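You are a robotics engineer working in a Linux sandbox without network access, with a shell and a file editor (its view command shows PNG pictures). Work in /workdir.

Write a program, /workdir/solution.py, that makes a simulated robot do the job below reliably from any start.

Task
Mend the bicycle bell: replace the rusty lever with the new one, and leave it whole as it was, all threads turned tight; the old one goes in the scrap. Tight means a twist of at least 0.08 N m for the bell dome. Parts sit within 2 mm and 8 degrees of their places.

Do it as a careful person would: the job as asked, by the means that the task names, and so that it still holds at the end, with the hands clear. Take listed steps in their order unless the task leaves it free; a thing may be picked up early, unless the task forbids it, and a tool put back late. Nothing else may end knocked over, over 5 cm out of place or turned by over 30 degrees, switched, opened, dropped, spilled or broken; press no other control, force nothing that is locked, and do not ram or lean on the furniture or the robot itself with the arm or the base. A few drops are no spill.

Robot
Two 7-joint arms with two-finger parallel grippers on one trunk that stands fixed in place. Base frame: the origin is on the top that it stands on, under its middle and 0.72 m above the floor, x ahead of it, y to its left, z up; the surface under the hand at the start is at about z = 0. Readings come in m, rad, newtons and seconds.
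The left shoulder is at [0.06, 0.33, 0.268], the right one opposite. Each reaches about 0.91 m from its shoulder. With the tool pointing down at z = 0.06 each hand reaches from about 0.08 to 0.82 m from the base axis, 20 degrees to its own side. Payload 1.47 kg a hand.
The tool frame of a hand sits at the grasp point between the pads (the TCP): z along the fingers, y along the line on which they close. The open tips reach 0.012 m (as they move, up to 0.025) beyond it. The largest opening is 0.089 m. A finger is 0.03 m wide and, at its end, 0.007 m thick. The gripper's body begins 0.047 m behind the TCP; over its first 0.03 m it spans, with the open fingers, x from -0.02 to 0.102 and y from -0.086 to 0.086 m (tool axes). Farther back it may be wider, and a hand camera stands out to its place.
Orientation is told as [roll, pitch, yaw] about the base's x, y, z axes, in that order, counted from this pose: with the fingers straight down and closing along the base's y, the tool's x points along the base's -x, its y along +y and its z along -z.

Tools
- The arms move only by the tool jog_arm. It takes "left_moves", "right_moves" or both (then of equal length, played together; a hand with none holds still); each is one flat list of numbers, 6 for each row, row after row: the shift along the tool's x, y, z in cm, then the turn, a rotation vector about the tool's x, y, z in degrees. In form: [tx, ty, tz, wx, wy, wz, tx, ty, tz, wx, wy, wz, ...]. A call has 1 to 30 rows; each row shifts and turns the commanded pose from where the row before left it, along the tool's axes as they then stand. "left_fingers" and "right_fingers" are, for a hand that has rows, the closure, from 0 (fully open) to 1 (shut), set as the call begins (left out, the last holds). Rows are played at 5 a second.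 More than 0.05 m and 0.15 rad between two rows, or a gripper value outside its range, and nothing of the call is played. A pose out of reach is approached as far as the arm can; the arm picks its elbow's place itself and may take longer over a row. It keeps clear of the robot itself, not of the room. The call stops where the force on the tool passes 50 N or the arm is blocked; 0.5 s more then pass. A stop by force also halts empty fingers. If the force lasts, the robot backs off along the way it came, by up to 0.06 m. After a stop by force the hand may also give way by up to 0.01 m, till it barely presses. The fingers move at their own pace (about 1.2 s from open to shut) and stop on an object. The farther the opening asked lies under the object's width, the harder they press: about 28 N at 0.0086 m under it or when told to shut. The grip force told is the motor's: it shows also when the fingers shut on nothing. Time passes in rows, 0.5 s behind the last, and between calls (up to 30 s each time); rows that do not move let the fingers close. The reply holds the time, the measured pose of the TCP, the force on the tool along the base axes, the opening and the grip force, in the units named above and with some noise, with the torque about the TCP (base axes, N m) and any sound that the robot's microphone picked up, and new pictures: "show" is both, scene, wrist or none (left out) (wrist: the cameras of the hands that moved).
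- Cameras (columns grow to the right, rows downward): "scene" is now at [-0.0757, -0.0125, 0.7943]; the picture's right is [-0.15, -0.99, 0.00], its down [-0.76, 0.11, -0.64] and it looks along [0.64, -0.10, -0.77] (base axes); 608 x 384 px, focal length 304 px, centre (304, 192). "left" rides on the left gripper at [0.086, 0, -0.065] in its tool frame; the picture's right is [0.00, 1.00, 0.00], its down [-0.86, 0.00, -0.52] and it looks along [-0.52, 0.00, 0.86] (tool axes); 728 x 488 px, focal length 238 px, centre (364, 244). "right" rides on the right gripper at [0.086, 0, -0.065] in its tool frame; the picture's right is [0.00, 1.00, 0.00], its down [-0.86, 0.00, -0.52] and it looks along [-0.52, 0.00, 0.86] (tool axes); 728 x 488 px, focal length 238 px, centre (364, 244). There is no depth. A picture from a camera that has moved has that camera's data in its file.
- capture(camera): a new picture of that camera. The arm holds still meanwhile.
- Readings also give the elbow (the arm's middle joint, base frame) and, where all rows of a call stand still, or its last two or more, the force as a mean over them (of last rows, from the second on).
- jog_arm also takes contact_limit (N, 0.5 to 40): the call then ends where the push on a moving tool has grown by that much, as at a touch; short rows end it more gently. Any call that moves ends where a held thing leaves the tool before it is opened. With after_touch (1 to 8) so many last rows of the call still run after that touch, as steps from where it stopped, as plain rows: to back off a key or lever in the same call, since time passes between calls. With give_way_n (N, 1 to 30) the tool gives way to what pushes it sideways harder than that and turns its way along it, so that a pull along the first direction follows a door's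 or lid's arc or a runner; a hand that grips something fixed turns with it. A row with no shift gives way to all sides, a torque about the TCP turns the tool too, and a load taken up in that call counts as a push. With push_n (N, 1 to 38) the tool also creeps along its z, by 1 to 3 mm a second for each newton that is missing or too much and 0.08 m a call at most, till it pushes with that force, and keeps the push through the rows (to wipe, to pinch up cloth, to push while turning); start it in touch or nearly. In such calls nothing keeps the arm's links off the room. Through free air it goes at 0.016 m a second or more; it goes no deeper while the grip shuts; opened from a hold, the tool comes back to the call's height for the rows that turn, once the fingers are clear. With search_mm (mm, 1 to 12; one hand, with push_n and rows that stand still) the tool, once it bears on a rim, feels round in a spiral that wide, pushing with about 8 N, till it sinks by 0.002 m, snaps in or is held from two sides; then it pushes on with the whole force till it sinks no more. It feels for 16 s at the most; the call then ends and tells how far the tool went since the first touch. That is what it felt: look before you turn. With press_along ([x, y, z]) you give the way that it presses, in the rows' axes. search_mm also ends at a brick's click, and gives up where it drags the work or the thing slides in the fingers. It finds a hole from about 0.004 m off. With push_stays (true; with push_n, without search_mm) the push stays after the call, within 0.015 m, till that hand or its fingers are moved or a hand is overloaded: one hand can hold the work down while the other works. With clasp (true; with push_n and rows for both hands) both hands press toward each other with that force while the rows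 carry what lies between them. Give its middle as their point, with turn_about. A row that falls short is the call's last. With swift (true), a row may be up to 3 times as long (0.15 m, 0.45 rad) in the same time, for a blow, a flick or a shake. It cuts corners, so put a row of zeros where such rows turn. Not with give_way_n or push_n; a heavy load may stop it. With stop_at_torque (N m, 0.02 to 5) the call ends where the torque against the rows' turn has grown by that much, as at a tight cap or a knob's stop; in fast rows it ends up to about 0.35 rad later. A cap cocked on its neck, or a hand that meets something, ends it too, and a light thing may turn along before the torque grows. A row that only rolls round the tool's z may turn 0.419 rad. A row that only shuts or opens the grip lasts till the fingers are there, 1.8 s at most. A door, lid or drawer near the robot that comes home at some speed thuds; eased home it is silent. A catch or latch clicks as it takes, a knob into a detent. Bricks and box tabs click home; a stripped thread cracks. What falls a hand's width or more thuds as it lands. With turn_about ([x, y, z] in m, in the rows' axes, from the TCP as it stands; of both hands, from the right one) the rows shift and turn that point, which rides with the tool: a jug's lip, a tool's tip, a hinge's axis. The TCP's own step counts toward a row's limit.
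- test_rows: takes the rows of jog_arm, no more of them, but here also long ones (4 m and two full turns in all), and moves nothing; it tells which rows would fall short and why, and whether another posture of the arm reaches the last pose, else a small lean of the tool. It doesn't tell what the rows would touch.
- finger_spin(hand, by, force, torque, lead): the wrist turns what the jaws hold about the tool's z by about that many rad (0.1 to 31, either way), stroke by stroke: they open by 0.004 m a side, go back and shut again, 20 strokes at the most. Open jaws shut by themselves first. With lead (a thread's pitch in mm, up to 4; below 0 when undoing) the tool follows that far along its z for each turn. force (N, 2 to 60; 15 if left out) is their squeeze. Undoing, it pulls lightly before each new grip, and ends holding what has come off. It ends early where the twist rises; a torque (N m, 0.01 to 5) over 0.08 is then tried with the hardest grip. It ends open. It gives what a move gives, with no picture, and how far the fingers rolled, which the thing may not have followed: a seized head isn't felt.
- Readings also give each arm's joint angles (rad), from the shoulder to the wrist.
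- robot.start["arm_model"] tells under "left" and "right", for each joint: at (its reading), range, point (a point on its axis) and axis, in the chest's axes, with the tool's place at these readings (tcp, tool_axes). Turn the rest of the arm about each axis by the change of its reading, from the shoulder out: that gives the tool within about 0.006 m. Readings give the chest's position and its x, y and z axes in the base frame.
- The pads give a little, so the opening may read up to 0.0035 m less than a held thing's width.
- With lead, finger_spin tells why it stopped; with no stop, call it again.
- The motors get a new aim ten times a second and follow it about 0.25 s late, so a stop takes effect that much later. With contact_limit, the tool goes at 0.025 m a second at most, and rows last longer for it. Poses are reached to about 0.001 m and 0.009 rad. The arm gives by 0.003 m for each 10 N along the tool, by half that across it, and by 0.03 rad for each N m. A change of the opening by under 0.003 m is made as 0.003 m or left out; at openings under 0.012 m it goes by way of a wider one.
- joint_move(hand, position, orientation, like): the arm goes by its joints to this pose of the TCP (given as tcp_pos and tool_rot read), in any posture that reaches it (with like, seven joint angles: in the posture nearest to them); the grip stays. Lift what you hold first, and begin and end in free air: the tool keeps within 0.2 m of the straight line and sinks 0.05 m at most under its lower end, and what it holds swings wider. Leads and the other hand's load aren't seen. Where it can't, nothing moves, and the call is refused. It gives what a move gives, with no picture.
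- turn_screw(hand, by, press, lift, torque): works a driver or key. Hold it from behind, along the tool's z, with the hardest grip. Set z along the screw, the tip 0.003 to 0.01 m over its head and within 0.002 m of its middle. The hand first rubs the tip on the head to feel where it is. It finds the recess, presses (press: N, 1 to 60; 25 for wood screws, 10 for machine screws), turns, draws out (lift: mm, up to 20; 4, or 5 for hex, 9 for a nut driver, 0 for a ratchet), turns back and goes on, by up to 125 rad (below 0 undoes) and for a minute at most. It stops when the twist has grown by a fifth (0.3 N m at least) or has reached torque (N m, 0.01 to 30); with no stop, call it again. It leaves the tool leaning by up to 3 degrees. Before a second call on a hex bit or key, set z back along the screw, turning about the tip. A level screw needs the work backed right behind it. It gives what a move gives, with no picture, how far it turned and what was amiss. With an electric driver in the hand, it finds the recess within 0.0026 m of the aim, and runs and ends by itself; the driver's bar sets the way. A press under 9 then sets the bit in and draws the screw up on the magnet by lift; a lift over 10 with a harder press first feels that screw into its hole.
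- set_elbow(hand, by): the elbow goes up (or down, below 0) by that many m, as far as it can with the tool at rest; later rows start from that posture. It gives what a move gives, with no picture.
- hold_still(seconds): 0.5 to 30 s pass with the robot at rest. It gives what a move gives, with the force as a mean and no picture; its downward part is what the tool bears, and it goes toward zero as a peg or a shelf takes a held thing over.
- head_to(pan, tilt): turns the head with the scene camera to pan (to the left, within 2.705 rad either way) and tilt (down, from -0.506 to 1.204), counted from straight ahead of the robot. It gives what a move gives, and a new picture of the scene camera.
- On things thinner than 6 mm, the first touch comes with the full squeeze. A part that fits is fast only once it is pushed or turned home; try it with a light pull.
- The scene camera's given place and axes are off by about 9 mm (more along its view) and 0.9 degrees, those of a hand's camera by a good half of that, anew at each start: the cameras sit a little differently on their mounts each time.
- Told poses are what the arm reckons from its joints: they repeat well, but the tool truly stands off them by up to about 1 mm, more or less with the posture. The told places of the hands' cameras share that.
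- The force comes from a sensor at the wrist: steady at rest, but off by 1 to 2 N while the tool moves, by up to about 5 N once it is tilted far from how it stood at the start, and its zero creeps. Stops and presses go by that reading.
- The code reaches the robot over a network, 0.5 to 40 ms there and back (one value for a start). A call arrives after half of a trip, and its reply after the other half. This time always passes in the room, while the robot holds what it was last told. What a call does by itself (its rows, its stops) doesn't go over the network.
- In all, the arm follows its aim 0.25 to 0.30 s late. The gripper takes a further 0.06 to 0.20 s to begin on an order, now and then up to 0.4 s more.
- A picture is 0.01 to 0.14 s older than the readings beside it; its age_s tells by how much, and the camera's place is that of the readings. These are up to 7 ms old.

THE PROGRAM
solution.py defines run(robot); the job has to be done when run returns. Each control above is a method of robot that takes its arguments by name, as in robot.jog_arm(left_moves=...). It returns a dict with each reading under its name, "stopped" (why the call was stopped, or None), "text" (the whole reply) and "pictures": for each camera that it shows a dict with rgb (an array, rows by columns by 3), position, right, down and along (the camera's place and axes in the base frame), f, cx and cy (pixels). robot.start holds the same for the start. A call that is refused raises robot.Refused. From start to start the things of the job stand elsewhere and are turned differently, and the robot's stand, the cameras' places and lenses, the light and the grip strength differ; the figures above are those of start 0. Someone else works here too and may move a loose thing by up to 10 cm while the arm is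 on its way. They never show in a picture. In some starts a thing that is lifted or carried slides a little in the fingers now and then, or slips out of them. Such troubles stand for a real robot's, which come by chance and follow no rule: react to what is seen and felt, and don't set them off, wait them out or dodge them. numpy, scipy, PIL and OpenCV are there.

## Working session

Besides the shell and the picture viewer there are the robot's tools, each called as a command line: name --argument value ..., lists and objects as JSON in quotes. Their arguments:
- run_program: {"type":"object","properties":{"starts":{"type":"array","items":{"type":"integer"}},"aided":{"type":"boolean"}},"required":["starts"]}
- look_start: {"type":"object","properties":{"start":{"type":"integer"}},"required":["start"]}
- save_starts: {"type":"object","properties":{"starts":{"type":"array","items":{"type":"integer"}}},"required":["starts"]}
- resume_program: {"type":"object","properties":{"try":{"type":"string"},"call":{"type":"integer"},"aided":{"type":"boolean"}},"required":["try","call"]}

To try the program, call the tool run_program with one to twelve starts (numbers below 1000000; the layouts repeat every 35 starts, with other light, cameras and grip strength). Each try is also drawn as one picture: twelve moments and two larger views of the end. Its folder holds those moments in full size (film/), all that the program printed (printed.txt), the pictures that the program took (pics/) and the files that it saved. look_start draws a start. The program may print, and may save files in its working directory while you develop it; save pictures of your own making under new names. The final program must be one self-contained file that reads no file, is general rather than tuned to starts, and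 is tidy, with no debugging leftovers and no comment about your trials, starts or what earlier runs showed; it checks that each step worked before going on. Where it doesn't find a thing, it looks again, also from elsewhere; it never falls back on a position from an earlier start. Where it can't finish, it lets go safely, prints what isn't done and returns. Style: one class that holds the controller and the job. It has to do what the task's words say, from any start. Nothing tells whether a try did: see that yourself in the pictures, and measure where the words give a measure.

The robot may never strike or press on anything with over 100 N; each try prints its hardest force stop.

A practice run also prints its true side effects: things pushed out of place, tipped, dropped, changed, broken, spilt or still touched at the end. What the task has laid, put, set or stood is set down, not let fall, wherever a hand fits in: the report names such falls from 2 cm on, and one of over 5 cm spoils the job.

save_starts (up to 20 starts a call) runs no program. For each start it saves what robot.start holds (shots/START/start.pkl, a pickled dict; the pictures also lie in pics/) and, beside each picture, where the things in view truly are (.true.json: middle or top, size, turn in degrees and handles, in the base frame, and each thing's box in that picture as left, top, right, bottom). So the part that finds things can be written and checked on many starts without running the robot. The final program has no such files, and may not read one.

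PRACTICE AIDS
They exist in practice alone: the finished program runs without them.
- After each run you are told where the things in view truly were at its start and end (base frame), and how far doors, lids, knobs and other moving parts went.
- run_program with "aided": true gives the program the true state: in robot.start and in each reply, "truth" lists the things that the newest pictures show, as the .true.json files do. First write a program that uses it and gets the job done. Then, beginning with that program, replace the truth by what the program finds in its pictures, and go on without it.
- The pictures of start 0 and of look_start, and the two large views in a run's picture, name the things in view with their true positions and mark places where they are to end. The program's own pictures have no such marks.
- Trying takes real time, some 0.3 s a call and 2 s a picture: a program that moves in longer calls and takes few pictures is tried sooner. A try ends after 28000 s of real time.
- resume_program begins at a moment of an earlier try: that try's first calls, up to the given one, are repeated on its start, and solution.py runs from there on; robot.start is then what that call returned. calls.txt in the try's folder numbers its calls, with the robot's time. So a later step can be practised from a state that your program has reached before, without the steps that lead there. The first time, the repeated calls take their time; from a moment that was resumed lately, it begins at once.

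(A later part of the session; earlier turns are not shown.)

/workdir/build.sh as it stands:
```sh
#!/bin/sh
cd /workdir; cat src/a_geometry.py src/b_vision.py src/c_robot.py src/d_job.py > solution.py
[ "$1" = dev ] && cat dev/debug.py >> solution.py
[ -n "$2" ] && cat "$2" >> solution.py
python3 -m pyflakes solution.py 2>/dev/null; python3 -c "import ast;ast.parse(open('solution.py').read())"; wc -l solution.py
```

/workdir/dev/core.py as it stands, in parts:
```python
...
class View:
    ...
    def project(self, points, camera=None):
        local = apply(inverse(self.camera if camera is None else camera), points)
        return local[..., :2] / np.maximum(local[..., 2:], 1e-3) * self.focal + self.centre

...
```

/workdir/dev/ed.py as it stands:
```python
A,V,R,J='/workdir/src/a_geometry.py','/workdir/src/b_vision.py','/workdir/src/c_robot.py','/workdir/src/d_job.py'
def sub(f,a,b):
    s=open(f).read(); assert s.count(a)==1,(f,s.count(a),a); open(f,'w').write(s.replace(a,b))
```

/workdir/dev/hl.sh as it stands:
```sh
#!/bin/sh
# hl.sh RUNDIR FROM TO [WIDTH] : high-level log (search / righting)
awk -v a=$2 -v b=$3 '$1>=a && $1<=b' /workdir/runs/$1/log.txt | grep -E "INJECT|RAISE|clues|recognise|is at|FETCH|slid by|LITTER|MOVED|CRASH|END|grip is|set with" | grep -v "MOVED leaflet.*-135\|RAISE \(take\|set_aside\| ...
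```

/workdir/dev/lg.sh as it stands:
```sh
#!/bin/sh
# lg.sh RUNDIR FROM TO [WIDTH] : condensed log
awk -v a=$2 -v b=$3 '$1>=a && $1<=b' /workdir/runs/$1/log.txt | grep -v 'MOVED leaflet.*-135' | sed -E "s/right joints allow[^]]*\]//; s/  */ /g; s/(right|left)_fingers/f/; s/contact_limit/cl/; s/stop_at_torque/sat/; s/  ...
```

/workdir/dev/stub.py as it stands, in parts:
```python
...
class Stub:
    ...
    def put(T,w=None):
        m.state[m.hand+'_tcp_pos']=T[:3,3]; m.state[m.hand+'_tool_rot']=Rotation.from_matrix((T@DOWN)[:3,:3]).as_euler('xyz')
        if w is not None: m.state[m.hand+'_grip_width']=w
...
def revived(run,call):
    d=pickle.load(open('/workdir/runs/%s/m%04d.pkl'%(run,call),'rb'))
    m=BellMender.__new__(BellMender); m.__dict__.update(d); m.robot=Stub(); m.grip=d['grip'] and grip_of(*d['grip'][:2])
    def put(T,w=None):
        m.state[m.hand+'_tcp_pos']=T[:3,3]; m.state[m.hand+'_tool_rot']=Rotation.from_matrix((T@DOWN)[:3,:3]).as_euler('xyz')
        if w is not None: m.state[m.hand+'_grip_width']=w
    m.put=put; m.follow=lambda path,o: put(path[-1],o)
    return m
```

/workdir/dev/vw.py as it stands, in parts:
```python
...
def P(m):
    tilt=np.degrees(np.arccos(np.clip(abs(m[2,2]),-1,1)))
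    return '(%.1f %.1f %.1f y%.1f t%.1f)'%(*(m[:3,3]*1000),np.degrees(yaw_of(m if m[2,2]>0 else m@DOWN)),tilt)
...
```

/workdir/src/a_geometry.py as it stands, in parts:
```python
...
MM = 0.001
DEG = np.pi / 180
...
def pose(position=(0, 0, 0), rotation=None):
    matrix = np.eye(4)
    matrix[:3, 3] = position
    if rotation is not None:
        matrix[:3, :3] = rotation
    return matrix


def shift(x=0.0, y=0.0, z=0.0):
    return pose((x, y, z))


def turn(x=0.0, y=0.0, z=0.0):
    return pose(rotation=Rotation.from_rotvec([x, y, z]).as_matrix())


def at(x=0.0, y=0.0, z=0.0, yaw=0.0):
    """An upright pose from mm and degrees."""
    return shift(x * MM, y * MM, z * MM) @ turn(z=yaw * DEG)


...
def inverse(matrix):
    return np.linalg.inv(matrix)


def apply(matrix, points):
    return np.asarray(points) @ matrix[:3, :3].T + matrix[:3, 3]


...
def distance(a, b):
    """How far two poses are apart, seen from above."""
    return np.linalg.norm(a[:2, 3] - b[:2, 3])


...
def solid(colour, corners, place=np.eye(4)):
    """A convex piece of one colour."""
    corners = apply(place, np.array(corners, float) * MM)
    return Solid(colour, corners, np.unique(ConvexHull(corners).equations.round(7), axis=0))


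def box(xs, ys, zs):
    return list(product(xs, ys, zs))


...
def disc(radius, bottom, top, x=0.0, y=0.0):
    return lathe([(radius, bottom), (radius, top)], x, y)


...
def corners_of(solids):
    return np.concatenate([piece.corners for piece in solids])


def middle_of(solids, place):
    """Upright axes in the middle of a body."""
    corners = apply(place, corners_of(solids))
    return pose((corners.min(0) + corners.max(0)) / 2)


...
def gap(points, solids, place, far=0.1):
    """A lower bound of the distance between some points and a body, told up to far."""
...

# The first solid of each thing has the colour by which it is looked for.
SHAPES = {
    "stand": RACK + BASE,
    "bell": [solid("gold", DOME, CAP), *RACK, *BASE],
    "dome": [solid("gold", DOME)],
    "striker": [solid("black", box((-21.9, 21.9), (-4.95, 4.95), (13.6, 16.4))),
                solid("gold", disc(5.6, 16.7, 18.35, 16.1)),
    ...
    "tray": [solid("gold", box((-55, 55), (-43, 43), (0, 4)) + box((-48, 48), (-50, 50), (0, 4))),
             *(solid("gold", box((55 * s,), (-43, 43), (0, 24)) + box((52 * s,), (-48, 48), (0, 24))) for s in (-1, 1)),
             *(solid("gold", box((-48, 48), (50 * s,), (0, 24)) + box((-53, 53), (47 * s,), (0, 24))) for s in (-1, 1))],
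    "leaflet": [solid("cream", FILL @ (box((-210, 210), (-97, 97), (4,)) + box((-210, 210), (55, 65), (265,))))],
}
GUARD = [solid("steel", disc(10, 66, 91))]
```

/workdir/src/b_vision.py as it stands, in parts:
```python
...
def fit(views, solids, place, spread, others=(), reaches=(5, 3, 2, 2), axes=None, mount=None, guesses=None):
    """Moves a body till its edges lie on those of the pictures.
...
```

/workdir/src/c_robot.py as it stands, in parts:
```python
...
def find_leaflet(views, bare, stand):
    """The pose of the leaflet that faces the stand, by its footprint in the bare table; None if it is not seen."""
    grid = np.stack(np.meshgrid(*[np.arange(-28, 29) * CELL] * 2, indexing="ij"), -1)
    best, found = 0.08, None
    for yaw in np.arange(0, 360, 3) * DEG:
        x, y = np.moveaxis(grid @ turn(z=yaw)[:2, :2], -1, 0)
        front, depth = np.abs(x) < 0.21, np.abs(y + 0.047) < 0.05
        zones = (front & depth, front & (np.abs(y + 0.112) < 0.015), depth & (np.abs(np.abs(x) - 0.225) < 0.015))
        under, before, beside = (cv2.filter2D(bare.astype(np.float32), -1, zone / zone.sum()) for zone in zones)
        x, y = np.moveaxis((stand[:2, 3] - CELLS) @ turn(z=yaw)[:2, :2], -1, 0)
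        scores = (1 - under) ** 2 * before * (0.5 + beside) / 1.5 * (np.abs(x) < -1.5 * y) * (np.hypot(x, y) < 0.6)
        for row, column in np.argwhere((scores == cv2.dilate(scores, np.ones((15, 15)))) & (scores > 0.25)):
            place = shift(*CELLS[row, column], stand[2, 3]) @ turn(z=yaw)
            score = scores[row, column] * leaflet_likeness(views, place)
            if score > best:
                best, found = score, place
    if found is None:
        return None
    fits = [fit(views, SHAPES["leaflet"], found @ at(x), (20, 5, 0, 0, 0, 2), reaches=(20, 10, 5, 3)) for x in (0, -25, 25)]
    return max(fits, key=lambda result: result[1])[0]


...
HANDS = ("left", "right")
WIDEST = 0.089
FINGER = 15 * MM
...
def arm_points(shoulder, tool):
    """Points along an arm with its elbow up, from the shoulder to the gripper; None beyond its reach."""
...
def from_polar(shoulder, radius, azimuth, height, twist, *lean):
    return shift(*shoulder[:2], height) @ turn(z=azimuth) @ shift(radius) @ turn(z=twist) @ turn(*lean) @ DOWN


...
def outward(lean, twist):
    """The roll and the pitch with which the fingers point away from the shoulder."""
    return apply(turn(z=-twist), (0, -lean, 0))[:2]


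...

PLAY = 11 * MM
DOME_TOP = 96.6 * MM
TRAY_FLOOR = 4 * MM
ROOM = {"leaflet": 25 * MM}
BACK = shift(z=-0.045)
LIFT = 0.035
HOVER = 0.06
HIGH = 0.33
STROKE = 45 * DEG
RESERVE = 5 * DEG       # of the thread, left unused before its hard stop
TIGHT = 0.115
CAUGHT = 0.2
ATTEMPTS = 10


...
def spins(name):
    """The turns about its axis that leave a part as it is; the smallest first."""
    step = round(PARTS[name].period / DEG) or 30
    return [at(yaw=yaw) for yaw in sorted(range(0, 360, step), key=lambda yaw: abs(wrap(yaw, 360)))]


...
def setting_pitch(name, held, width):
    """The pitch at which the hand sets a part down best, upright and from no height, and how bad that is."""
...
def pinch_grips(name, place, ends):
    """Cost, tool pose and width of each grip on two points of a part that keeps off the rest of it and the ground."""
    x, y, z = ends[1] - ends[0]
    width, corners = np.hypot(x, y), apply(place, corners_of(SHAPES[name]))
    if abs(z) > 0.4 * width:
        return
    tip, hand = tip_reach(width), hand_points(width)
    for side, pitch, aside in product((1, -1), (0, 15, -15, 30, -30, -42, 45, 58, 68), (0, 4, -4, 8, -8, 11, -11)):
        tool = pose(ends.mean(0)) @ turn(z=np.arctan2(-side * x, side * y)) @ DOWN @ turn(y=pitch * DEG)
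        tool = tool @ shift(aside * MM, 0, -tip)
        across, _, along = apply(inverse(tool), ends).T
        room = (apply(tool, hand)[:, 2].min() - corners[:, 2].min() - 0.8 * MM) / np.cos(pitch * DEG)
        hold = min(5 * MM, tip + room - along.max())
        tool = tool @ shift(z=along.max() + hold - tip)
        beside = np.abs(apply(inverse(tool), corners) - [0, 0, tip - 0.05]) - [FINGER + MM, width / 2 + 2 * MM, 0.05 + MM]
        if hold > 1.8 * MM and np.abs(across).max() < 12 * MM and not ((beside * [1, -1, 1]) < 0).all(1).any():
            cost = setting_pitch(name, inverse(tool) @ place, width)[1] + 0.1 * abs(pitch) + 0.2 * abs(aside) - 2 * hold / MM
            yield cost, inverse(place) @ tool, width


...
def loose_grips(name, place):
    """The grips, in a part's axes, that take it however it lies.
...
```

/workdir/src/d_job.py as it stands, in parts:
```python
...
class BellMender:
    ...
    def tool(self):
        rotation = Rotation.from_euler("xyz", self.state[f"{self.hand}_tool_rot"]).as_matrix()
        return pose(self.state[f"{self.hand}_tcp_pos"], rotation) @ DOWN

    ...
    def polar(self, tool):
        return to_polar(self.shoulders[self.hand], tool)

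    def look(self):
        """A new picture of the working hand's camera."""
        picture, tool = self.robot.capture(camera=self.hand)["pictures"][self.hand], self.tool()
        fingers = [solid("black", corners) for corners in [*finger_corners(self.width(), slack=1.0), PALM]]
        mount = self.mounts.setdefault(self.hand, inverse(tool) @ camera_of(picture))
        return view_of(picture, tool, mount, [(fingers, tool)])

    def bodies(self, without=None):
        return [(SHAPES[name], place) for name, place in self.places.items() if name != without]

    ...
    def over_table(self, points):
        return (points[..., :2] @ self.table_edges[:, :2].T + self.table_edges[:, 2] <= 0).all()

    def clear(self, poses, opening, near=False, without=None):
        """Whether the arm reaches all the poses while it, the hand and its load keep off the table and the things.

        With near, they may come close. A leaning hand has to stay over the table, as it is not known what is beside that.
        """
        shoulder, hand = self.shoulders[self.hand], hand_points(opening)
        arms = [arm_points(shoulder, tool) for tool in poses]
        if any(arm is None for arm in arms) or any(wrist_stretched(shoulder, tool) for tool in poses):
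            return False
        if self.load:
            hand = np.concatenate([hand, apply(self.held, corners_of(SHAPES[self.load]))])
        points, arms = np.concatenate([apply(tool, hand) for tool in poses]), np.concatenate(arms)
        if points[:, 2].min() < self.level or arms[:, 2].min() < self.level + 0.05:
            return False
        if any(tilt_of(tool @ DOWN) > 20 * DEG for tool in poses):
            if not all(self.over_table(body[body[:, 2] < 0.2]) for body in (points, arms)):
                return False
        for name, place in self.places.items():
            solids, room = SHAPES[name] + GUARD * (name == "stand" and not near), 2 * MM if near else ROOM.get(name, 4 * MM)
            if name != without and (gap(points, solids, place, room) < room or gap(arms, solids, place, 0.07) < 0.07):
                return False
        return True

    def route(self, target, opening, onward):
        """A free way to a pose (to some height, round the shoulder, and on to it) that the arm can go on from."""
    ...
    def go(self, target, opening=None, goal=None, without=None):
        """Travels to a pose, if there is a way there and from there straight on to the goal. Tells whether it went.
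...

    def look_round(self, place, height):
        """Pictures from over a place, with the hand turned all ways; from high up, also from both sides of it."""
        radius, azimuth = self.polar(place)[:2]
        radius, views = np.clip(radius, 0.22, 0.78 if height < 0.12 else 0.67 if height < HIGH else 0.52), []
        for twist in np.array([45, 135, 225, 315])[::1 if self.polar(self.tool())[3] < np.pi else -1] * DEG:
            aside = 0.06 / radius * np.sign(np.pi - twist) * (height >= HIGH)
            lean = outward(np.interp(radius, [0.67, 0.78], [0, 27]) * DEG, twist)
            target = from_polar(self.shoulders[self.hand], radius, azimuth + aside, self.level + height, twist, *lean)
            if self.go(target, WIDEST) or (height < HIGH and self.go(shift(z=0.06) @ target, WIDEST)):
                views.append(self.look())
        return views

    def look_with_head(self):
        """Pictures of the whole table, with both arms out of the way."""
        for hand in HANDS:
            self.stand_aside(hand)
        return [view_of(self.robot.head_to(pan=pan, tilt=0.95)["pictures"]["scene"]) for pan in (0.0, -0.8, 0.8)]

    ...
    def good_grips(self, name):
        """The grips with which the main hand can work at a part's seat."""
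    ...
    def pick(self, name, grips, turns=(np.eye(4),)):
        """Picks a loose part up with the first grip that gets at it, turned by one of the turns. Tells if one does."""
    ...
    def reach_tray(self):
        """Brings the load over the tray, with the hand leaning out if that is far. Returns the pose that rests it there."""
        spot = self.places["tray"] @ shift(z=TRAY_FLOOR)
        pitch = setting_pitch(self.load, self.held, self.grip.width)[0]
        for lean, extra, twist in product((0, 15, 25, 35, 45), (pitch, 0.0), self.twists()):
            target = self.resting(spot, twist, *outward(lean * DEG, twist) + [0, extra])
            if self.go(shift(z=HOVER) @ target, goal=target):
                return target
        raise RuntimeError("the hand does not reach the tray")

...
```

```bash
cd /workdir; python3 - <<'E'
exec(open('/workdir/dev/ed.py').read())
sub(A,'''             *(solid("gold", box((55 * s,), (-43, 43), (0, 24)) + box((52 * s,), (-48, 48), (0, 24))) for s in (-1, 1)),
             *(solid("gold", box((-48, 48), (50 * s,), (0, 24)) + box((-53, 53), (47 * s,), (0, 24))) for s in (-1, 1))],
''','''             *(solid("gold", wall, at(yaw=yaw)) for wall, yaw in product(TRAY_WALLS, (0, 180)))],
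''')
sub(A,'''
# The first solid of each thing''','''TRAY_WALLS = [box((55,), (-43, 43), (0, 24)) + box((52,), (-48, 48), (0, 24)),
              box((-48, 48), (50,), (0, 24)) + box((-53, 53), (47,), (0, 24))]

# The first solid of each thing''')
sub(V,'''        return np.concatenate([
            ((project(view, apply(body, points), None if mount is None else view.carrier @ seat) - pixels) * normals).sum(1)
            for view, (points, normals, pixels, _) in zip(views, matches)])
''','''        cameras = [view.camera if mount is None else view.carrier @ seat for view in views]
        return np.concatenate([((project(view, apply(body, points), camera) - pixels) * normals).sum(1)
                               for view, camera, (points, normals, pixels, _) in zip(views, cameras, matches)])
''')
sub(R,'''    fits = [fit(views, SHAPES["leaflet"], found @ at(x), (20, 5, 0, 0, 0, 2), reaches=(20, 10, 5, 3)) for x in (0, -25, 25)]
''','''    fits = [fit(views, SHAPES["leaflet"], found @ at(x), (20, 5, 0, 0, 0, 2), reaches=(20, 10, 5, 3))
            for x in (0, -25, 25)]
''')
sub(R,'''        beside = np.abs(apply(inverse(tool), corners) - [0, 0, tip - 0.05]) - [FINGER + MM, width / 2 + 2 * MM, 0.05 + MM]
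        if hold > 1.8 * MM and np.abs(across).max() < 12 * MM and not ((beside * [1, -1, 1]) < 0).all(1).any():
            cost = setting_pitch(name, inverse(tool) @ place, width)[1] + 0.1 * abs(pitch) + 0.2 * abs(aside) - 2 * hold / MM
            yield cost, inverse(place) @ tool, width
''','''        x_off, y_off, depth = apply(inverse(tool), corners).T
        in_the_way = (np.abs(x_off) < FINGER + MM) & (np.abs(y_off) > width / 2 + 2 * MM) & (depth < tip + MM)
        if hold > 1.8 * MM and np.abs(across).max() < 12 * MM and not in_the_way.any():
            cost = setting_pitch(name, inverse(tool) @ place, width)[1] - 2 * hold / MM
            yield cost + 0.1 * abs(pitch) + 0.2 * abs(aside), inverse(place) @ tool, width
''')
sub(J,'''        With near, they may come close. A leaning hand has to stay over the table, as it is not known what is beside that.
''','''        With near, they may come close. A leaning hand has to stay over the table: what is beside that is not known.
''')
sub(J,'''            solids, room = SHAPES[name] + GUARD * (name == "stand" and not near), 2 * MM if near else ROOM.get(name, 4 * MM)
''','''            solids = SHAPES[name] + (GUARD if name == "stand" and not near else [])
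            room = 2 * MM if near else ROOM.get(name, 4 * MM)
''')
sub(J,'''        """Brings the load over the tray, with the hand leaning out if that is far. Returns the pose that rests it there."""''','''        """Brings the load over the tray, leaning out if that is far. Returns the pose that rests it there."""''')
sub(A,'''GUARD = [solid("steel", disc(10, 66, 91))]''','''
# Room that is kept round the thin post, which could pass between the points that stand for the hand.
GUARD = [solid("steel", disc(10, 66, 91))]''')
sub(R,'''PLAY = 11 * MM
DOME_TOP = 96.6 * MM
TRAY_FLOOR = 4 * MM
ROOM = {"leaflet": 25 * MM}
BACK = shift(z=-0.045)
LIFT = 0.035
HOVER = 0.06
HIGH = 0.33
STROKE = 45 * DEG
RESERVE = 5 * DEG       # of the thread, left unused before its hard stop
TIGHT = 0.115
CAUGHT = 0.2
ATTEMPTS = 10
''','''DOME_TOP = 96.6 * MM            # over the table
TRAY_FLOOR = 4 * MM
PLAY = 11 * MM                  # by which the fingers open wider than a part
ROOM = {"leaflet": 25 * MM}     # the distance that is kept from a thing, where it is more than usual
BACK = shift(z=-0.045)          # from where the tool comes at a loose part
LIFT = 0.035                    # how high a part is carried over where it is to go
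HOVER = 0.06                    # how high the tool waits over the bell and the tray
HIGH = 0.33                     # the height that clears everything on the table
STROKE = 45 * DEG               # how far the hand turns to either side as it works the thread
RESERVE = 5 * DEG               # of the thread, left unused before its hard stop
TIGHT = 0.115                   # N m, safely over the 0.08 that is asked
CAUGHT = 0.2                    # N m, at the end of a stroke that should have run freely
ATTEMPTS = 10                   # for each step of the job
''')
E
./build.sh dev; awk 'length>120 {print FNR": "$0}' src/*.py
```

```text
1735 solution.py
```

run_program --starts '[70,82,119,76,96,154,117,111,97,85,90,89]' --aided true

```text
start 70: the program ran to its end; ended at 562 s after 381 calls; force stops 0; side effects: none; picture: runs/040_start70/film.png
truly, at the start (base frame, m): new lever middle [0.392, -0.171, 0.007], turned 112.0 degrees; bell dome middle [0.55, -0.07, 0.084], turned 0.0 degrees; rusty lever middle [0.544, -0.098, 0.073], turned 0.0 degrees; bikebell scrap top [0.81, -0.06, 0.004], turned 0.0 degrees; leaflet middle [0.628, 0.165, 0.133], turned 5.0 degrees
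truly, at the end (base frame, m): new lever middle [0.544, -0.098, 0.073], turned 0.0 degrees; bell dome middle [0.55, -0.07, 0.084], turned 4.0 degrees; rusty lever middle [0.813, -0.058, 0.011], turned -11.0 degrees; bikebell scrap top [0.81, -0.06, 0.004], turned 0.0 degrees; leaflet middle [0.628, 0.165, 0.133], turned 5.0 degrees; scrap middle [0.81, -0.06, 0.012], turned 0.0 degrees
Mishap: the fingers did not get hold of the striker.
The bell is mended and the rusty lever is in the scrap.

start 82: the program ran to its end; ended at 440 s after 282 calls; force stops 0; side effects: none; picture: runs/040_start82/film.png
truly, at the start (base frame, m): new lever middle [0.379, 0.0, 0.007], turned 48.0 degrees; bell dome middle [0.55, -0.07, 0.084], turned 0.0 degrees; rusty lever middle [0.544, -0.098, 0.073], turned 0.0 degrees; bikebell scrap top [0.81, -0.06, 0.004], turned 0.0 degrees; leaflet middle [0.64, 0.242, 0.133], turned -4.0 degrees
truly, at the end (base frame, m): new lever middle [0.544, -0.098, 0.073], turned 0.0 degrees; bell dome middle [0.55, -0.07, 0.084], turned 13.0 degrees; rusty lever middle [0.813, -0.059, 0.011], turned -11.0 degrees; bikebell scrap top [0.81, -0.06, 0.004], turned 0.0 degrees; scrap middle [0.81, -0.06, 0.012], turned 0.0 degrees; leaflet middle [0.64, 0.242, 0.133], turned -4.0 degrees
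The bell is mended and the rusty lever is in the scrap.

start 119: the program ran to its end; ended at 457 s after 296 calls; force stops 0; side effects: none; picture: runs/040_start119/film.png
truly, at the start (base frame, m): new lever middle [0.11, -0.175, 0.007], turned 134.0 degrees; bell dome middle [0.28, -0.3, 0.084], turned -90.0 degrees; rusty lever middle [0.252, -0.294, 0.073], turned -90.0 degrees; bikebell scrap top [0.29, -0.56, 0.004], turned -90.0 degrees; leaflet middle [0.539, -0.274, 0.133], turned -75.0 degrees; scrap middle [0.29, -0.56, 0.012], turned -90.0 degrees
truly, at the end (base frame, m): new lever middle [0.252, -0.294, 0.073], turned -90.0 degrees; bell dome middle [0.28, -0.3, 0.084], turned -87.0 degrees; rusty lever middle [0.288, -0.559, 0.011], turned -151.0 degrees; bikebell scrap top [0.29, -0.56, 0.004], turned -90.0 degrees; leaflet middle [0.539, -0.274, 0.133], turned -75.0 degrees; scrap middle [0.29, -0.56, 0.012], turned -90.0 degrees
The bell is mended and the rusty lever is in the scrap.

start 76: the program ran to its end; ended at 1302 s after 1100 calls; force stops 0; side effects: none; picture: runs/040_start76/film.png
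truly, at the start (base frame, m): new lever middle [0.632, 0.147, 0.007], turned -18.0 degrees; bell dome middle [0.509, 0.269, 0.084], turned 45.0 degrees; rusty lever middle [0.525, 0.245, 0.073], turned 45.0 degrees; bikebell scrap top [0.686, 0.46, 0.004], turned 45.0 degrees; leaflet middle [0.368, 0.444, 0.133], turned 55.0 degrees
truly, at the end (base frame, m): new lever middle [0.719, 0.132, 0.007], turned 14.0 degrees; double gear middle [0.54, 0.399, 0.006], turned 60.0 degrees; striker middle [0.64, 0.259, 0.009], turned 47.0 degrees; bell dome middle [0.539, 0.16, 0.013], turned 36.0 degrees; rusty lever middle [0.686, 0.46, 0.011], turned 70.0 degrees; bikebell scrap top [0.686, 0.46, 0.004], turned 45.0 degrees; leaflet middle [0.368, 0.444, 0.133], turned 55.0 degrees; scrap middle [0.686, 0.46, 0.012], turned 45.0 degrees
Mishap: the fingers did not get hold of the new lever.
Mishap: the new lever was not found.
Mishap: the new lever was not found.
Mishap: the new lever was not found.
Mishap: the new lever was not found.
Mishap: the new lever was not found.
Mishap: the new lever was not found.
Mishap: the new lever was not found.
CRASH KeyError('too many calls')

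start 96: the program ran to its end; ended at 453 s after 287 calls; force stops 0; side effects: none; picture: runs/040_start96/film.png
truly, at the start (base frame, m): new lever middle [0.588, 0.032, 0.007], turned 127.0 degrees; bell dome middle [0.45, -0.07, 0.084], turned 0.0 degrees; rusty lever middle [0.444, -0.098, 0.073], turned 0.0 degrees; bikebell scrap top [0.71, -0.06, 0.004], turned 0.0 degrees; leaflet middle [0.574, 0.243, 0.133], turned -9.0 degrees
truly, at the end (base frame, m): new lever middle [0.444, -0.098, 0.073], turned 0.0 degrees; bell dome middle [0.45, -0.07, 0.084], turned 5.0 degrees; rusty lever middle [0.71, -0.061, 0.011], turned -8.0 degrees; bikebell scrap top [0.71, -0.06, 0.004], turned 0.0 degrees; scrap middle [0.71, -0.06, 0.012], turned 0.0 degrees; leaflet middle [0.35, 0.551, 0.133], turned 180.0 degrees; leaflet middle [0.574, 0.243, 0.133], turned -9.0 degrees
The bell is mended and the rusty lever is in the scrap.

start 154: the program ran to its end; ended at 469 s after 304 calls; force stops 0; side effects: none; picture: runs/040_start154/film.png
truly, at the start (base frame, m): new lever middle [0.11, -0.175, 0.007], turned 134.0 degrees; bell dome middle [0.28, -0.3, 0.084], turned -90.0 degrees; rusty lever middle [0.252, -0.294, 0.073], turned -90.0 degrees; bikebell scrap top [0.29, -0.56, 0.004], turned -90.0 degrees; leaflet middle [0.539, -0.274, 0.133], turned -75.0 degrees; scrap middle [0.29, -0.56, 0.012], turned -90.0 degrees
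truly, at the end (base frame, m): new lever middle [0.252, -0.294, 0.073], turned -89.0 degrees; bell dome middle [0.28, -0.3, 0.084], turned -84.0 degrees; rusty lever middle [0.288, -0.559, 0.011], turned -151.0 degrees; bikebell scrap top [0.29, -0.56, 0.004], turned -90.0 degrees; leaflet middle [0.539, -0.274, 0.133], turned -75.0 degrees; scrap middle [0.29, -0.56, 0.012], turned -90.0 degrees
The bell is mended and the rusty lever is in the scrap.

start 117: the program ran to its end; ended at 441 s after 281 calls; force stops 0; side effects: none; picture: runs/040_start117/film.png
truly, at the start (base frame, m): new lever middle [0.379, 0.0, 0.007], turned 48.0 degrees; bell dome middle [0.55, -0.07, 0.084], turned 0.0 degrees; rusty lever middle [0.544, -0.098, 0.073], turned 0.0 degrees; bikebell scrap top [0.81, -0.06, 0.004], turned 0.0 degrees; leaflet middle [0.64, 0.242, 0.133], turned -4.0 degrees
truly, at the end (base frame, m): new lever middle [0.544, -0.098, 0.073], turned 0.0 degrees; bell dome middle [0.55, -0.07, 0.084], turned 3.0 degrees; rusty lever middle [0.812, -0.059, 0.011], turned -12.0 degrees; bikebell scrap top [0.81, -0.06, 0.004], turned 0.0 degrees; scrap middle [0.81, -0.06, 0.012], turned 0.0 degrees; leaflet middle [0.64, 0.242, 0.133], turned -4.0 degrees
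The bell is mended and the rusty lever is in the scrap.

start 111: the program ran to its end; ended at 454 s after 298 calls; force stops 0; side effects: none; picture: runs/040_start111/film.png
truly, at the start (base frame, m): new lever middle [0.632, 0.147, 0.007], turned -18.0 degrees; bell dome middle [0.509, 0.269, 0.084], turned 45.0 degrees; rusty lever middle [0.525, 0.245, 0.073], turned 45.0 degrees; bikebell scrap top [0.686, 0.46, 0.004], turned 45.0 degrees; leaflet middle [0.368, 0.444, 0.133], turned 55.0 degrees; scrap middle [0.686, 0.46, 0.012], turned 45.0 degrees
truly, at the end (base frame, m): new lever middle [0.524, 0.245, 0.073], turned 45.0 degrees; bell dome middle [0.509, 0.269, 0.084], turned 46.0 degrees; rusty lever middle [0.687, 0.46, 0.011], turned 24.0 degrees; bikebell scrap top [0.686, 0.46, 0.004], turned 45.0 degrees; leaflet middle [0.368, 0.444, 0.133], turned 55.0 degrees; scrap middle [0.686, 0.46, 0.012], turned 45.0 degrees
The bell is mended and the rusty lever is in the scrap.

start 97: the program ran to its end; ended at 1227 s after 1037 calls; force stops 0; side effects: none; picture: runs/040_start97/film.png
truly, at the start (base frame, m): new lever middle [0.551, -0.063, 0.007], turned 119.0 degrees; bell dome middle [0.438, 0.127, 0.084], turned 45.0 degrees; rusty lever middle [0.454, 0.104, 0.073], turned 45.0 degrees; bikebell scrap top [0.615, 0.318, 0.004], turned 45.0 degrees; leaflet middle [0.212, 0.237, 0.133], turned 43.0 degrees; scrap middle [0.615, 0.318, 0.012], turned 45.0 degrees
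truly, at the end (base frame, m): new lever middle [0.607, -0.111, 0.007], turned 97.0 degrees; double gear middle [0.321, 0.059, 0.006], turned 28.0 degrees; striker middle [0.56, 0.119, 0.009], turned 51.0 degrees; bell dome middle [0.48, 0.02, 0.013], turned 131.0 degrees; rusty lever middle [0.616, 0.319, 0.011], turned 77.0 degrees; bikebell scrap top [0.615, 0.318, 0.004], turned 45.0 degrees; scrap middle [0.615, 0.318, 0.012], turned 45.0 degrees; leaflet middle [0.229, 0.228, 0.133], turned 44.0 degrees
Mishap: the fingers did not get hold of the new lever.
Mishap: the new lever was not found.
Mishap: the new lever was not found.
Mishap: the new lever was not found.
Mishap: the new lever was not found.
Mishap: the new lever was not found.
Mishap: the new lever was not found.
Mishap: the new lever was not found.
Mishap: the new lever was not found.
Mishap: the new lever was not found.
Not done: fit the new lever; fit the gear; fit the striker; screw the dome on tight; set the new lever straight

start 85: the program ran to its end; ended at 450 s after 295 calls; force stops 0; side effects: none; picture: runs/040_start85/film.png
truly, at the start (base frame, m): new lever middle [0.248, -0.213, 0.007], turned -7.0 degrees; bell dome middle [0.28, -0.3, 0.084], turned -90.0 degrees; rusty lever middle [0.252, -0.294, 0.073], turned -90.0 degrees; bikebell scrap top [0.29, -0.56, 0.004], turned -90.0 degrees; leaflet middle [0.583, -0.386, 0.133], turned -103.0 degrees; scrap middle [0.29, -0.56, 0.012], turned -90.0 degrees
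truly, at the end (base frame, m): new lever middle [0.252, -0.294, 0.073], turned -90.0 degrees; bell dome middle [0.28, -0.3, 0.084], turned -83.0 degrees; rusty lever middle [0.288, -0.559, 0.011], turned -151.0 degrees; bikebell scrap top [0.29, -0.56, 0.004], turned -90.0 degrees; scrap middle [0.29, -0.56, 0.012], turned -90.0 degrees; leaflet middle [0.583, -0.386, 0.133], turned -103.0 degrees
The bell is mended and the rusty lever is in the scrap.

start 90: the program ran to its end; ended at 457 s after 299 calls; force stops 0; side effects: none; picture: runs/040_start90/film.png
truly, at the start (base frame, m): new lever middle [0.178, -0.225, 0.007], turned 97.0 degrees; bell dome middle [0.28, -0.3, 0.084], turned -90.0 degrees; rusty lever middle [0.252, -0.294, 0.073], turned -90.0 degrees; bikebell scrap top [0.29, -0.56, 0.004], turned -90.0 degrees; leaflet middle [0.537, -0.409, 0.133], turned -96.0 degrees; scrap middle [0.29, -0.56, 0.012], turned -90.0 degrees
truly, at the end (base frame, m): new lever middle [0.252, -0.294, 0.073], turned -92.0 degrees; bell dome middle [0.28, -0.3, 0.084], turned -101.0 degrees; rusty lever middle [0.288, -0.559, 0.011], turned -150.0 degrees; bikebell scrap top [0.29, -0.56, 0.004], turned -90.0 degrees; leaflet middle [0.537, -0.409, 0.133], turned -96.0 degrees; scrap middle [0.29, -0.56, 0.012], turned -90.0 degrees
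The bell is mended and the rusty lever is in the scrap.

start 89: the program ran to its end; ended at 686 s after 657 calls; force stops 0; side effects: none; picture: runs/040_start89/film.png
truly, at the start (base frame, m): new lever middle [0.457, -0.208, 0.007], turned -174.0 degrees; bell dome middle [0.55, -0.07, 0.084], turned 0.0 degrees; rusty lever middle [0.544, -0.098, 0.073], turned 0.0 degrees; bikebell scrap top [0.567, -0.191, 0.004], turned 118.0 degrees; leaflet middle [0.69, 0.13, 0.133], turned -13.0 degrees; scrap middle [0.567, -0.191, 0.012], turned 118.0 degrees
truly, at the end (base frame, m): new lever middle [0.544, -0.097, 0.073], turned 0.0 degrees; bell dome middle [0.55, -0.07, 0.084], turned -26.0 degrees; rusty lever middle [0.57, -0.19, 0.011], turned -9.0 degrees; bikebell scrap top [0.567, -0.191, 0.004], turned 118.0 degrees; scrap middle [0.567, -0.191, 0.012], turned 118.0 degrees; leaflet middle [0.69, 0.13, 0.133], turned -13.0 degrees
Mishap: the striker slipped out of the fingers.
Mishap: the hand does not get the new lever to the bell.
Mishap: the new lever does not go onto its pin.
The bell is mended and the rusty lever is in the scrap.
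```

```bash
cd /workdir; sh dev/hl.sh 040_start76 150 330 190; echo; sh dev/hl.sh 040_start97 150 330 190
```

```text
157 MOVED new lever [0.632,0.147,0.007] -18 0 -> [0.639,0.145,0.007] -18 0
158 MOVED new lever [0.639,0.145,0.007] -18 0 -> [0.642,0.144,0.007] -17 0
159 MOVED new lever [0.642,0.144,0.007] -17 0 -> [0.719,0.132,0.007] 14 0
161 RAISE close_on the fingers did not get hold of the new lever
184 recognise [22,23,24,25] 0.00 None
199 clues new lever 0.68(713 138 -0 y-90 t0) TRUE [0.719,0.132,0.007] y14 t0
199 recognise [] 0.00 None
214 recognise [30,31,32,33] 0.12 (513 253 65 y-73 t0)
228 clues new lever 0.71(713 140 -0 y-90 t0) 0.28(921 423 4 y120 t90) 0.20(789 553 12 y-150 t34) TRUE [0.719,0.132,0.007] y14 t0
242 clues new lever 0.70(712 141 -0 y-90 t0) 0.32(827 520 12 y120 t34) 0.31(876 471 14 y131 t90) TRUE [0.719,0.132,0.007] y14 t0
257 clues new lever 0.70(714 139 -0 y-90 t0) 0.34(771 572 12 y90 t34) TRUE [0.719,0.132,0.007] y14 t0
274 clues new lever 0.63(713 141 -0 y-90 t0) 0.31(758 583 14 y-48 t90) 0.22(810 528 4 y120 t90) TRUE [0.719,0.132,0.007] y14 t0
288 clues new lever 0.38(712 136 -0 y-90 t0) TRUE [0.719,0.132,0.007] y14 t0
288 RAISE search the new lever was not found
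311 recognise [54,55,56,57] 0.00 None
326 clues new lever 0.69(713 140 -0 y-90 t0) TRUE [0.719,0.132,0.007] y14 t0
326 recognise [] 0.00 None

156 FETCH new lever
160 MOVED leaflet [0.212,0.237,0.133] 43 0 -> [0.229,0.228,0.133] 44 0
177 MOVED new lever [0.551,-0.063,0.007] 119 0 -> [0.561,-0.071,0.007] 117 0
179 MOVED new lever [0.561,-0.071,0.007] 117 0 -> [0.607,-0.111,0.007] 97 0
181 RAISE close_on the fingers did not get hold of the new lever
187 recognise [] 0.00 None
187 clues new lever TRUE [0.607,-0.111,0.007] y97 t0
202 recognise [26,27,28,29] 0.09 (441 113 65 y-59 t0)
216 clues new lever 0.54(601 -118 -0 y0 t0) TRUE [0.607,-0.111,0.007] y97 t0
216 recognise [] 0.00 None
230 clues new lever 0.56(602 -119 -0 y0 t0) TRUE [0.607,-0.111,0.007] y97 t0
245 clues new lever 0.55(605 -117 -0 y0 t0) TRUE [0.607,-0.111,0.007] y97 t0
262 clues new lever TRUE [0.607,-0.111,0.007] y97 t0
276 clues new lever 0.45(631 -93 4 y-90 t90) 0.37(601 -119 -0 y0 t0) TRUE [0.607,-0.111,0.007] y97 t0
276 RAISE search the new lever was not found
282 recognise [] 0.00 None
282 clues new lever TRUE [0.607,-0.111,0.007] y97 t0
297 recognise [50,51,52,53] 0.09 (441 112 65 y-58 t0)
311 clues new lever 0.54(601 -118 -0 y0 t0) TRUE [0.607,-0.111,0.007] y97 t0
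311 recognise [] 0.00 None
325 clues new lever 0.58(600 -118 -0 y0 t0) TRUE [0.607,-0.111,0.007] y97 t0
```

```bash
cd /workdir; sh dev/lg.sh 040_start76 197 201 220 | head -20; cat > dev/t_look.py <<'E'
exec(open('/workdir/dev/stub.py').read())
m=revived('040_start76',199)
place=shift(.719,.132,0.006)
r,az=m.polar(place)[:2]; print(r,az)
for tw in (45,135,225,315):
    lean=outward(np.interp(r,[.67,.78],[0,27])*DEG,tw*DEG)
    T=from_polar(m.shoulders[m.hand],r,az,m.level+.08,tw*DEG,*lean)
    print(tw,P(T),m.polar(T),m.clear([T],WIDEST),arm_points(m.shoulders[m.hand],T) is None, m.route(T,WIDEST,[]) is not None)
print(P(m.tool()), m.polar(m.tool()))
E
python3 dev/t_look.py
```

```text
 197 280.4 . l 8 {f: 0.0} (634.3 157.9 190.2 y73.4 t0.1) F [0.1 0.2 0.] Tz 0.01 w88.8 
 198 282.6 . l 8 {f: 0.0} (634.8 157.6 189.9 y28.2 t0.3) F [-0.1 0. 0.2] Tz 0.01 w88.8 
 199 282.6 look v29
 199 282.6 clues new lever 0.68(713.1 138.9 -0.1 y-90.0 t0.0) TRUE [0.719, 0.132, 0.007] y14.0 t0
 199 282.6 INSPECT new lever
 199 282.6 recognise [] 0.00 None
 199 282.6 -> inspect False
 199 282.6 INSPECT new lever
 201 285.9 . l 9 {f: 0.0} (509.4 268.1 145.1 y37.4 t0.2) F [0.1 -0.1 0.3] Tz 0.01 w88.8 
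0.6881312447491394 -0.292013564042985
45 (719.0 132.0 79.9 y28.4 t4.5) [ 0.68813124 -0.29201356  0.0799      0.78539816 -0.05492386 -0.05492386] False False False
135 (719.0 132.0 79.9 y118.2 t4.5) [ 0.68813124 -0.29201356  0.0799      2.35619449 -0.05492386  0.05492386] False False False
225 (719.0 132.0 79.9 y-151.6 t4.5) [ 0.68813124 -0.29201356  0.0799      3.92699082  0.05492386  0.05492386] False False False
315 (719.0 132.0 79.9 y-61.8 t4.5) [ 0.68813124 -0.29201356  0.0799      5.49778714  0.05492386 -0.05492386] False False False
(634.8 157.6 189.9 y28.2 t0.3) [ 0.60012606 -0.29155256  0.1899      0.78354856  0.00399999  0.00200001]
```

```bash
cd /workdir; python3 - <<'E'
exec(open('/workdir/dev/ed.py').read())
s=open(J).read(); a=s.index('    def look_round('); b=s.index('    def look_with_head(')
s=s[:a]+'''    def lookouts(self, place, height, twist):
        """Tool poses from which to look at a place: over it, or else from higher up and nearer to the bell."""
        toward = (self.places["stand"] - place)[:3, 3] / max(distance(self.places["stand"], place), 0.15)
        for back, up in [(0, 0)] + [(0, 0.06), (0.06, 0.06), (0.12, 0.08)] * (height < HIGH):
            radius, azimuth = self.polar(pose(back * toward) @ place)[:2]
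            radius = np.clip(radius, 0.22, 0.78 if height < 0.12 else 0.67 if height < HIGH else 0.52)
            aside = 0.06 / radius * np.sign(np.pi - twist) * (height >= HIGH)
            lean = outward(np.interp(radius, [0.67, 0.78], [0, 27]) * DEG, twist)
            yield from_polar(self.shoulders[self.hand], radius, azimuth + aside, self.level + height + up, twist, *lean)

    def look_round(self, place, height):
        """Pictures from over a place, with the hand turned all ways; from high up, also from both sides of it."""
        twists = np.array([45, 135, 225, 315])[::1 if self.polar(self.tool())[3] < np.pi else -1] * DEG
        return [self.look() for twist in twists
                if any(self.go(target, WIDEST) for target in self.lookouts(place, height, twist))]

'''+s[b:]
open(J,'w').write(s)
E
cat > dev/t_moved.py <<'E'
exec(open('/workdir/dev/stub.py').read())
import re,sys,time
runs={}
for f in sorted(glob.glob('/workdir/runs/0[34][0569]_start*/log.txt')):
    run=f.split('/')[3]; lay=int(run.split('start')[1])%35
    c=[int(l.split()[0]) for l in open(f) if l.strip().endswith('INSTALL new lever')]
    if c and os.path.exists('/workdir/runs/%s/m%04d.pkl'%(run,c[0])): runs[lay]=(run,c[0])
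rng=np.random.default_rng(int(sys.argv[1]))
class Done(Exception): pass
def stop(*a): raise Done
for lay in [int(x) for x in sys.argv[2:]] or sorted(runs):
    if lay not in runs: print(lay,'no run'); continue
    out=[]
    for k in range(8):
        m=revived(*runs[lay]); n='new lever'; p=m.places.pop(n); c=middle_of(SHAPES[n],p); a=(k*45+rng.uniform(0,45))*DEG
        q=shift(*(rng.uniform(.07,.1)*np.array([np.cos(a),np.sin(a)])))@c@turn(z=rng.uniform(-.6,.6))@inverse(c)@p
        pts=apply(q,corners_of(SHAPES[n]))
        if any(gap(pts,so,pl)<.005 for so,pl in m.bodies()) or not m.over_table(pts) or min(distance(q,pose(s)) for s in m.shoulders.values())<.1: continue
        def use(h):
            m.hand=h; r,az=m.polar(m.places['stand'])[:2]; m.put(from_polar(m.shoulders[h],np.clip(r,.25,.52),az,HIGH+.03,45*DEG),.03)
        use(m.main_hand); m.look=lambda: distance(m.tool(),q)
        v=m.look_round(middle_of(SHAPES[n],q),.08); m.places[n]=q; m.confirm=stop; how=None
        try:
            how='direct'; m.pick(n,m.good_grips(n),spins(n)); g=list(loose_grips(n,q))
            how='loose'; m.pick(n,g); how='other'; use(HANDS[m.main_hand=='left']); m.pick(n,g); how='NONE'
        except Done: pass
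        if how in('NONE',) or len(v)<3 or max(v)>.09: out.append('%s(%.0f,%.0f) v%d %s'%(how,*(q[:2,3]*1000),len(v),np.round(v,2)))
        else: out.append(how[0])
    print(lay,*out,flush=True)
E
(python3 dev/t_moved.py 1 $(seq 0 17) > /tmp/m1.txt &  python3 dev/t_moved.py 1 $(seq 18 34) > /tmp/m2.txt; wait); cat /tmp/m1.txt /tmp/m2.txt
```

```text
0 d d d d d d d d
1 d d l l loose(164,-279) v4 [0.1 0.1 0.1 0.1]
2 l d d d d d d d
3 l d d d d d l
4 d d d d
5 d d d d
6 o l l l l o
7 d d d d d
8 l l loose(132,-427) v4 [0.1 0.1 0.1 0.1] l
9 l loose(144,-238) v4 [0.1 0.1 0.1 0.1] l
10 d d d d d
11 d d d l loose(96,-224) v4 [0.11 0.11 0.11 0.11] loose(109,-229) v4 [0.11 0.11 0.11 0.11] l d
12 d d d d d d l l
13 d l d l
14 l d d l l l
15 d d d l l l
16 d d d d d d d d
17 d d d d d d
18 l d d d
19 d d d d
20 l l l loose(72,-218) v4 [0.11 0.11 0.11 0.11] other(186,-320) v4 [0.09 0.09 0.09 0.09]
21 d d l
22 d d d d d
23 d d d d d d d d
24 d d d d l l d
25 l d d l l
26 l d d d l
27 other(621,-70) v4 [0.12 0.12 0.12 0.12] o l l o other(518,-152) v4 [0.13 0.13 0.13 0.13] other(609,-141) v0 [] other(639,-77) v4 [0.11 0.11 0.11 0.11]
28 d d l d
29 d d d l loose(76,-202) v4 [0.09 0.09 0.09 0.09] loose(88,-207) v4 [0.09 0.09 0.09 0.09] l d
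30 d d l
31 l d d d d d d d
32 d d d d d d d d
33 d d l loose(107,-216) v4 [0.1 0.1 0.1 0.1]
34 d d d l l l
```

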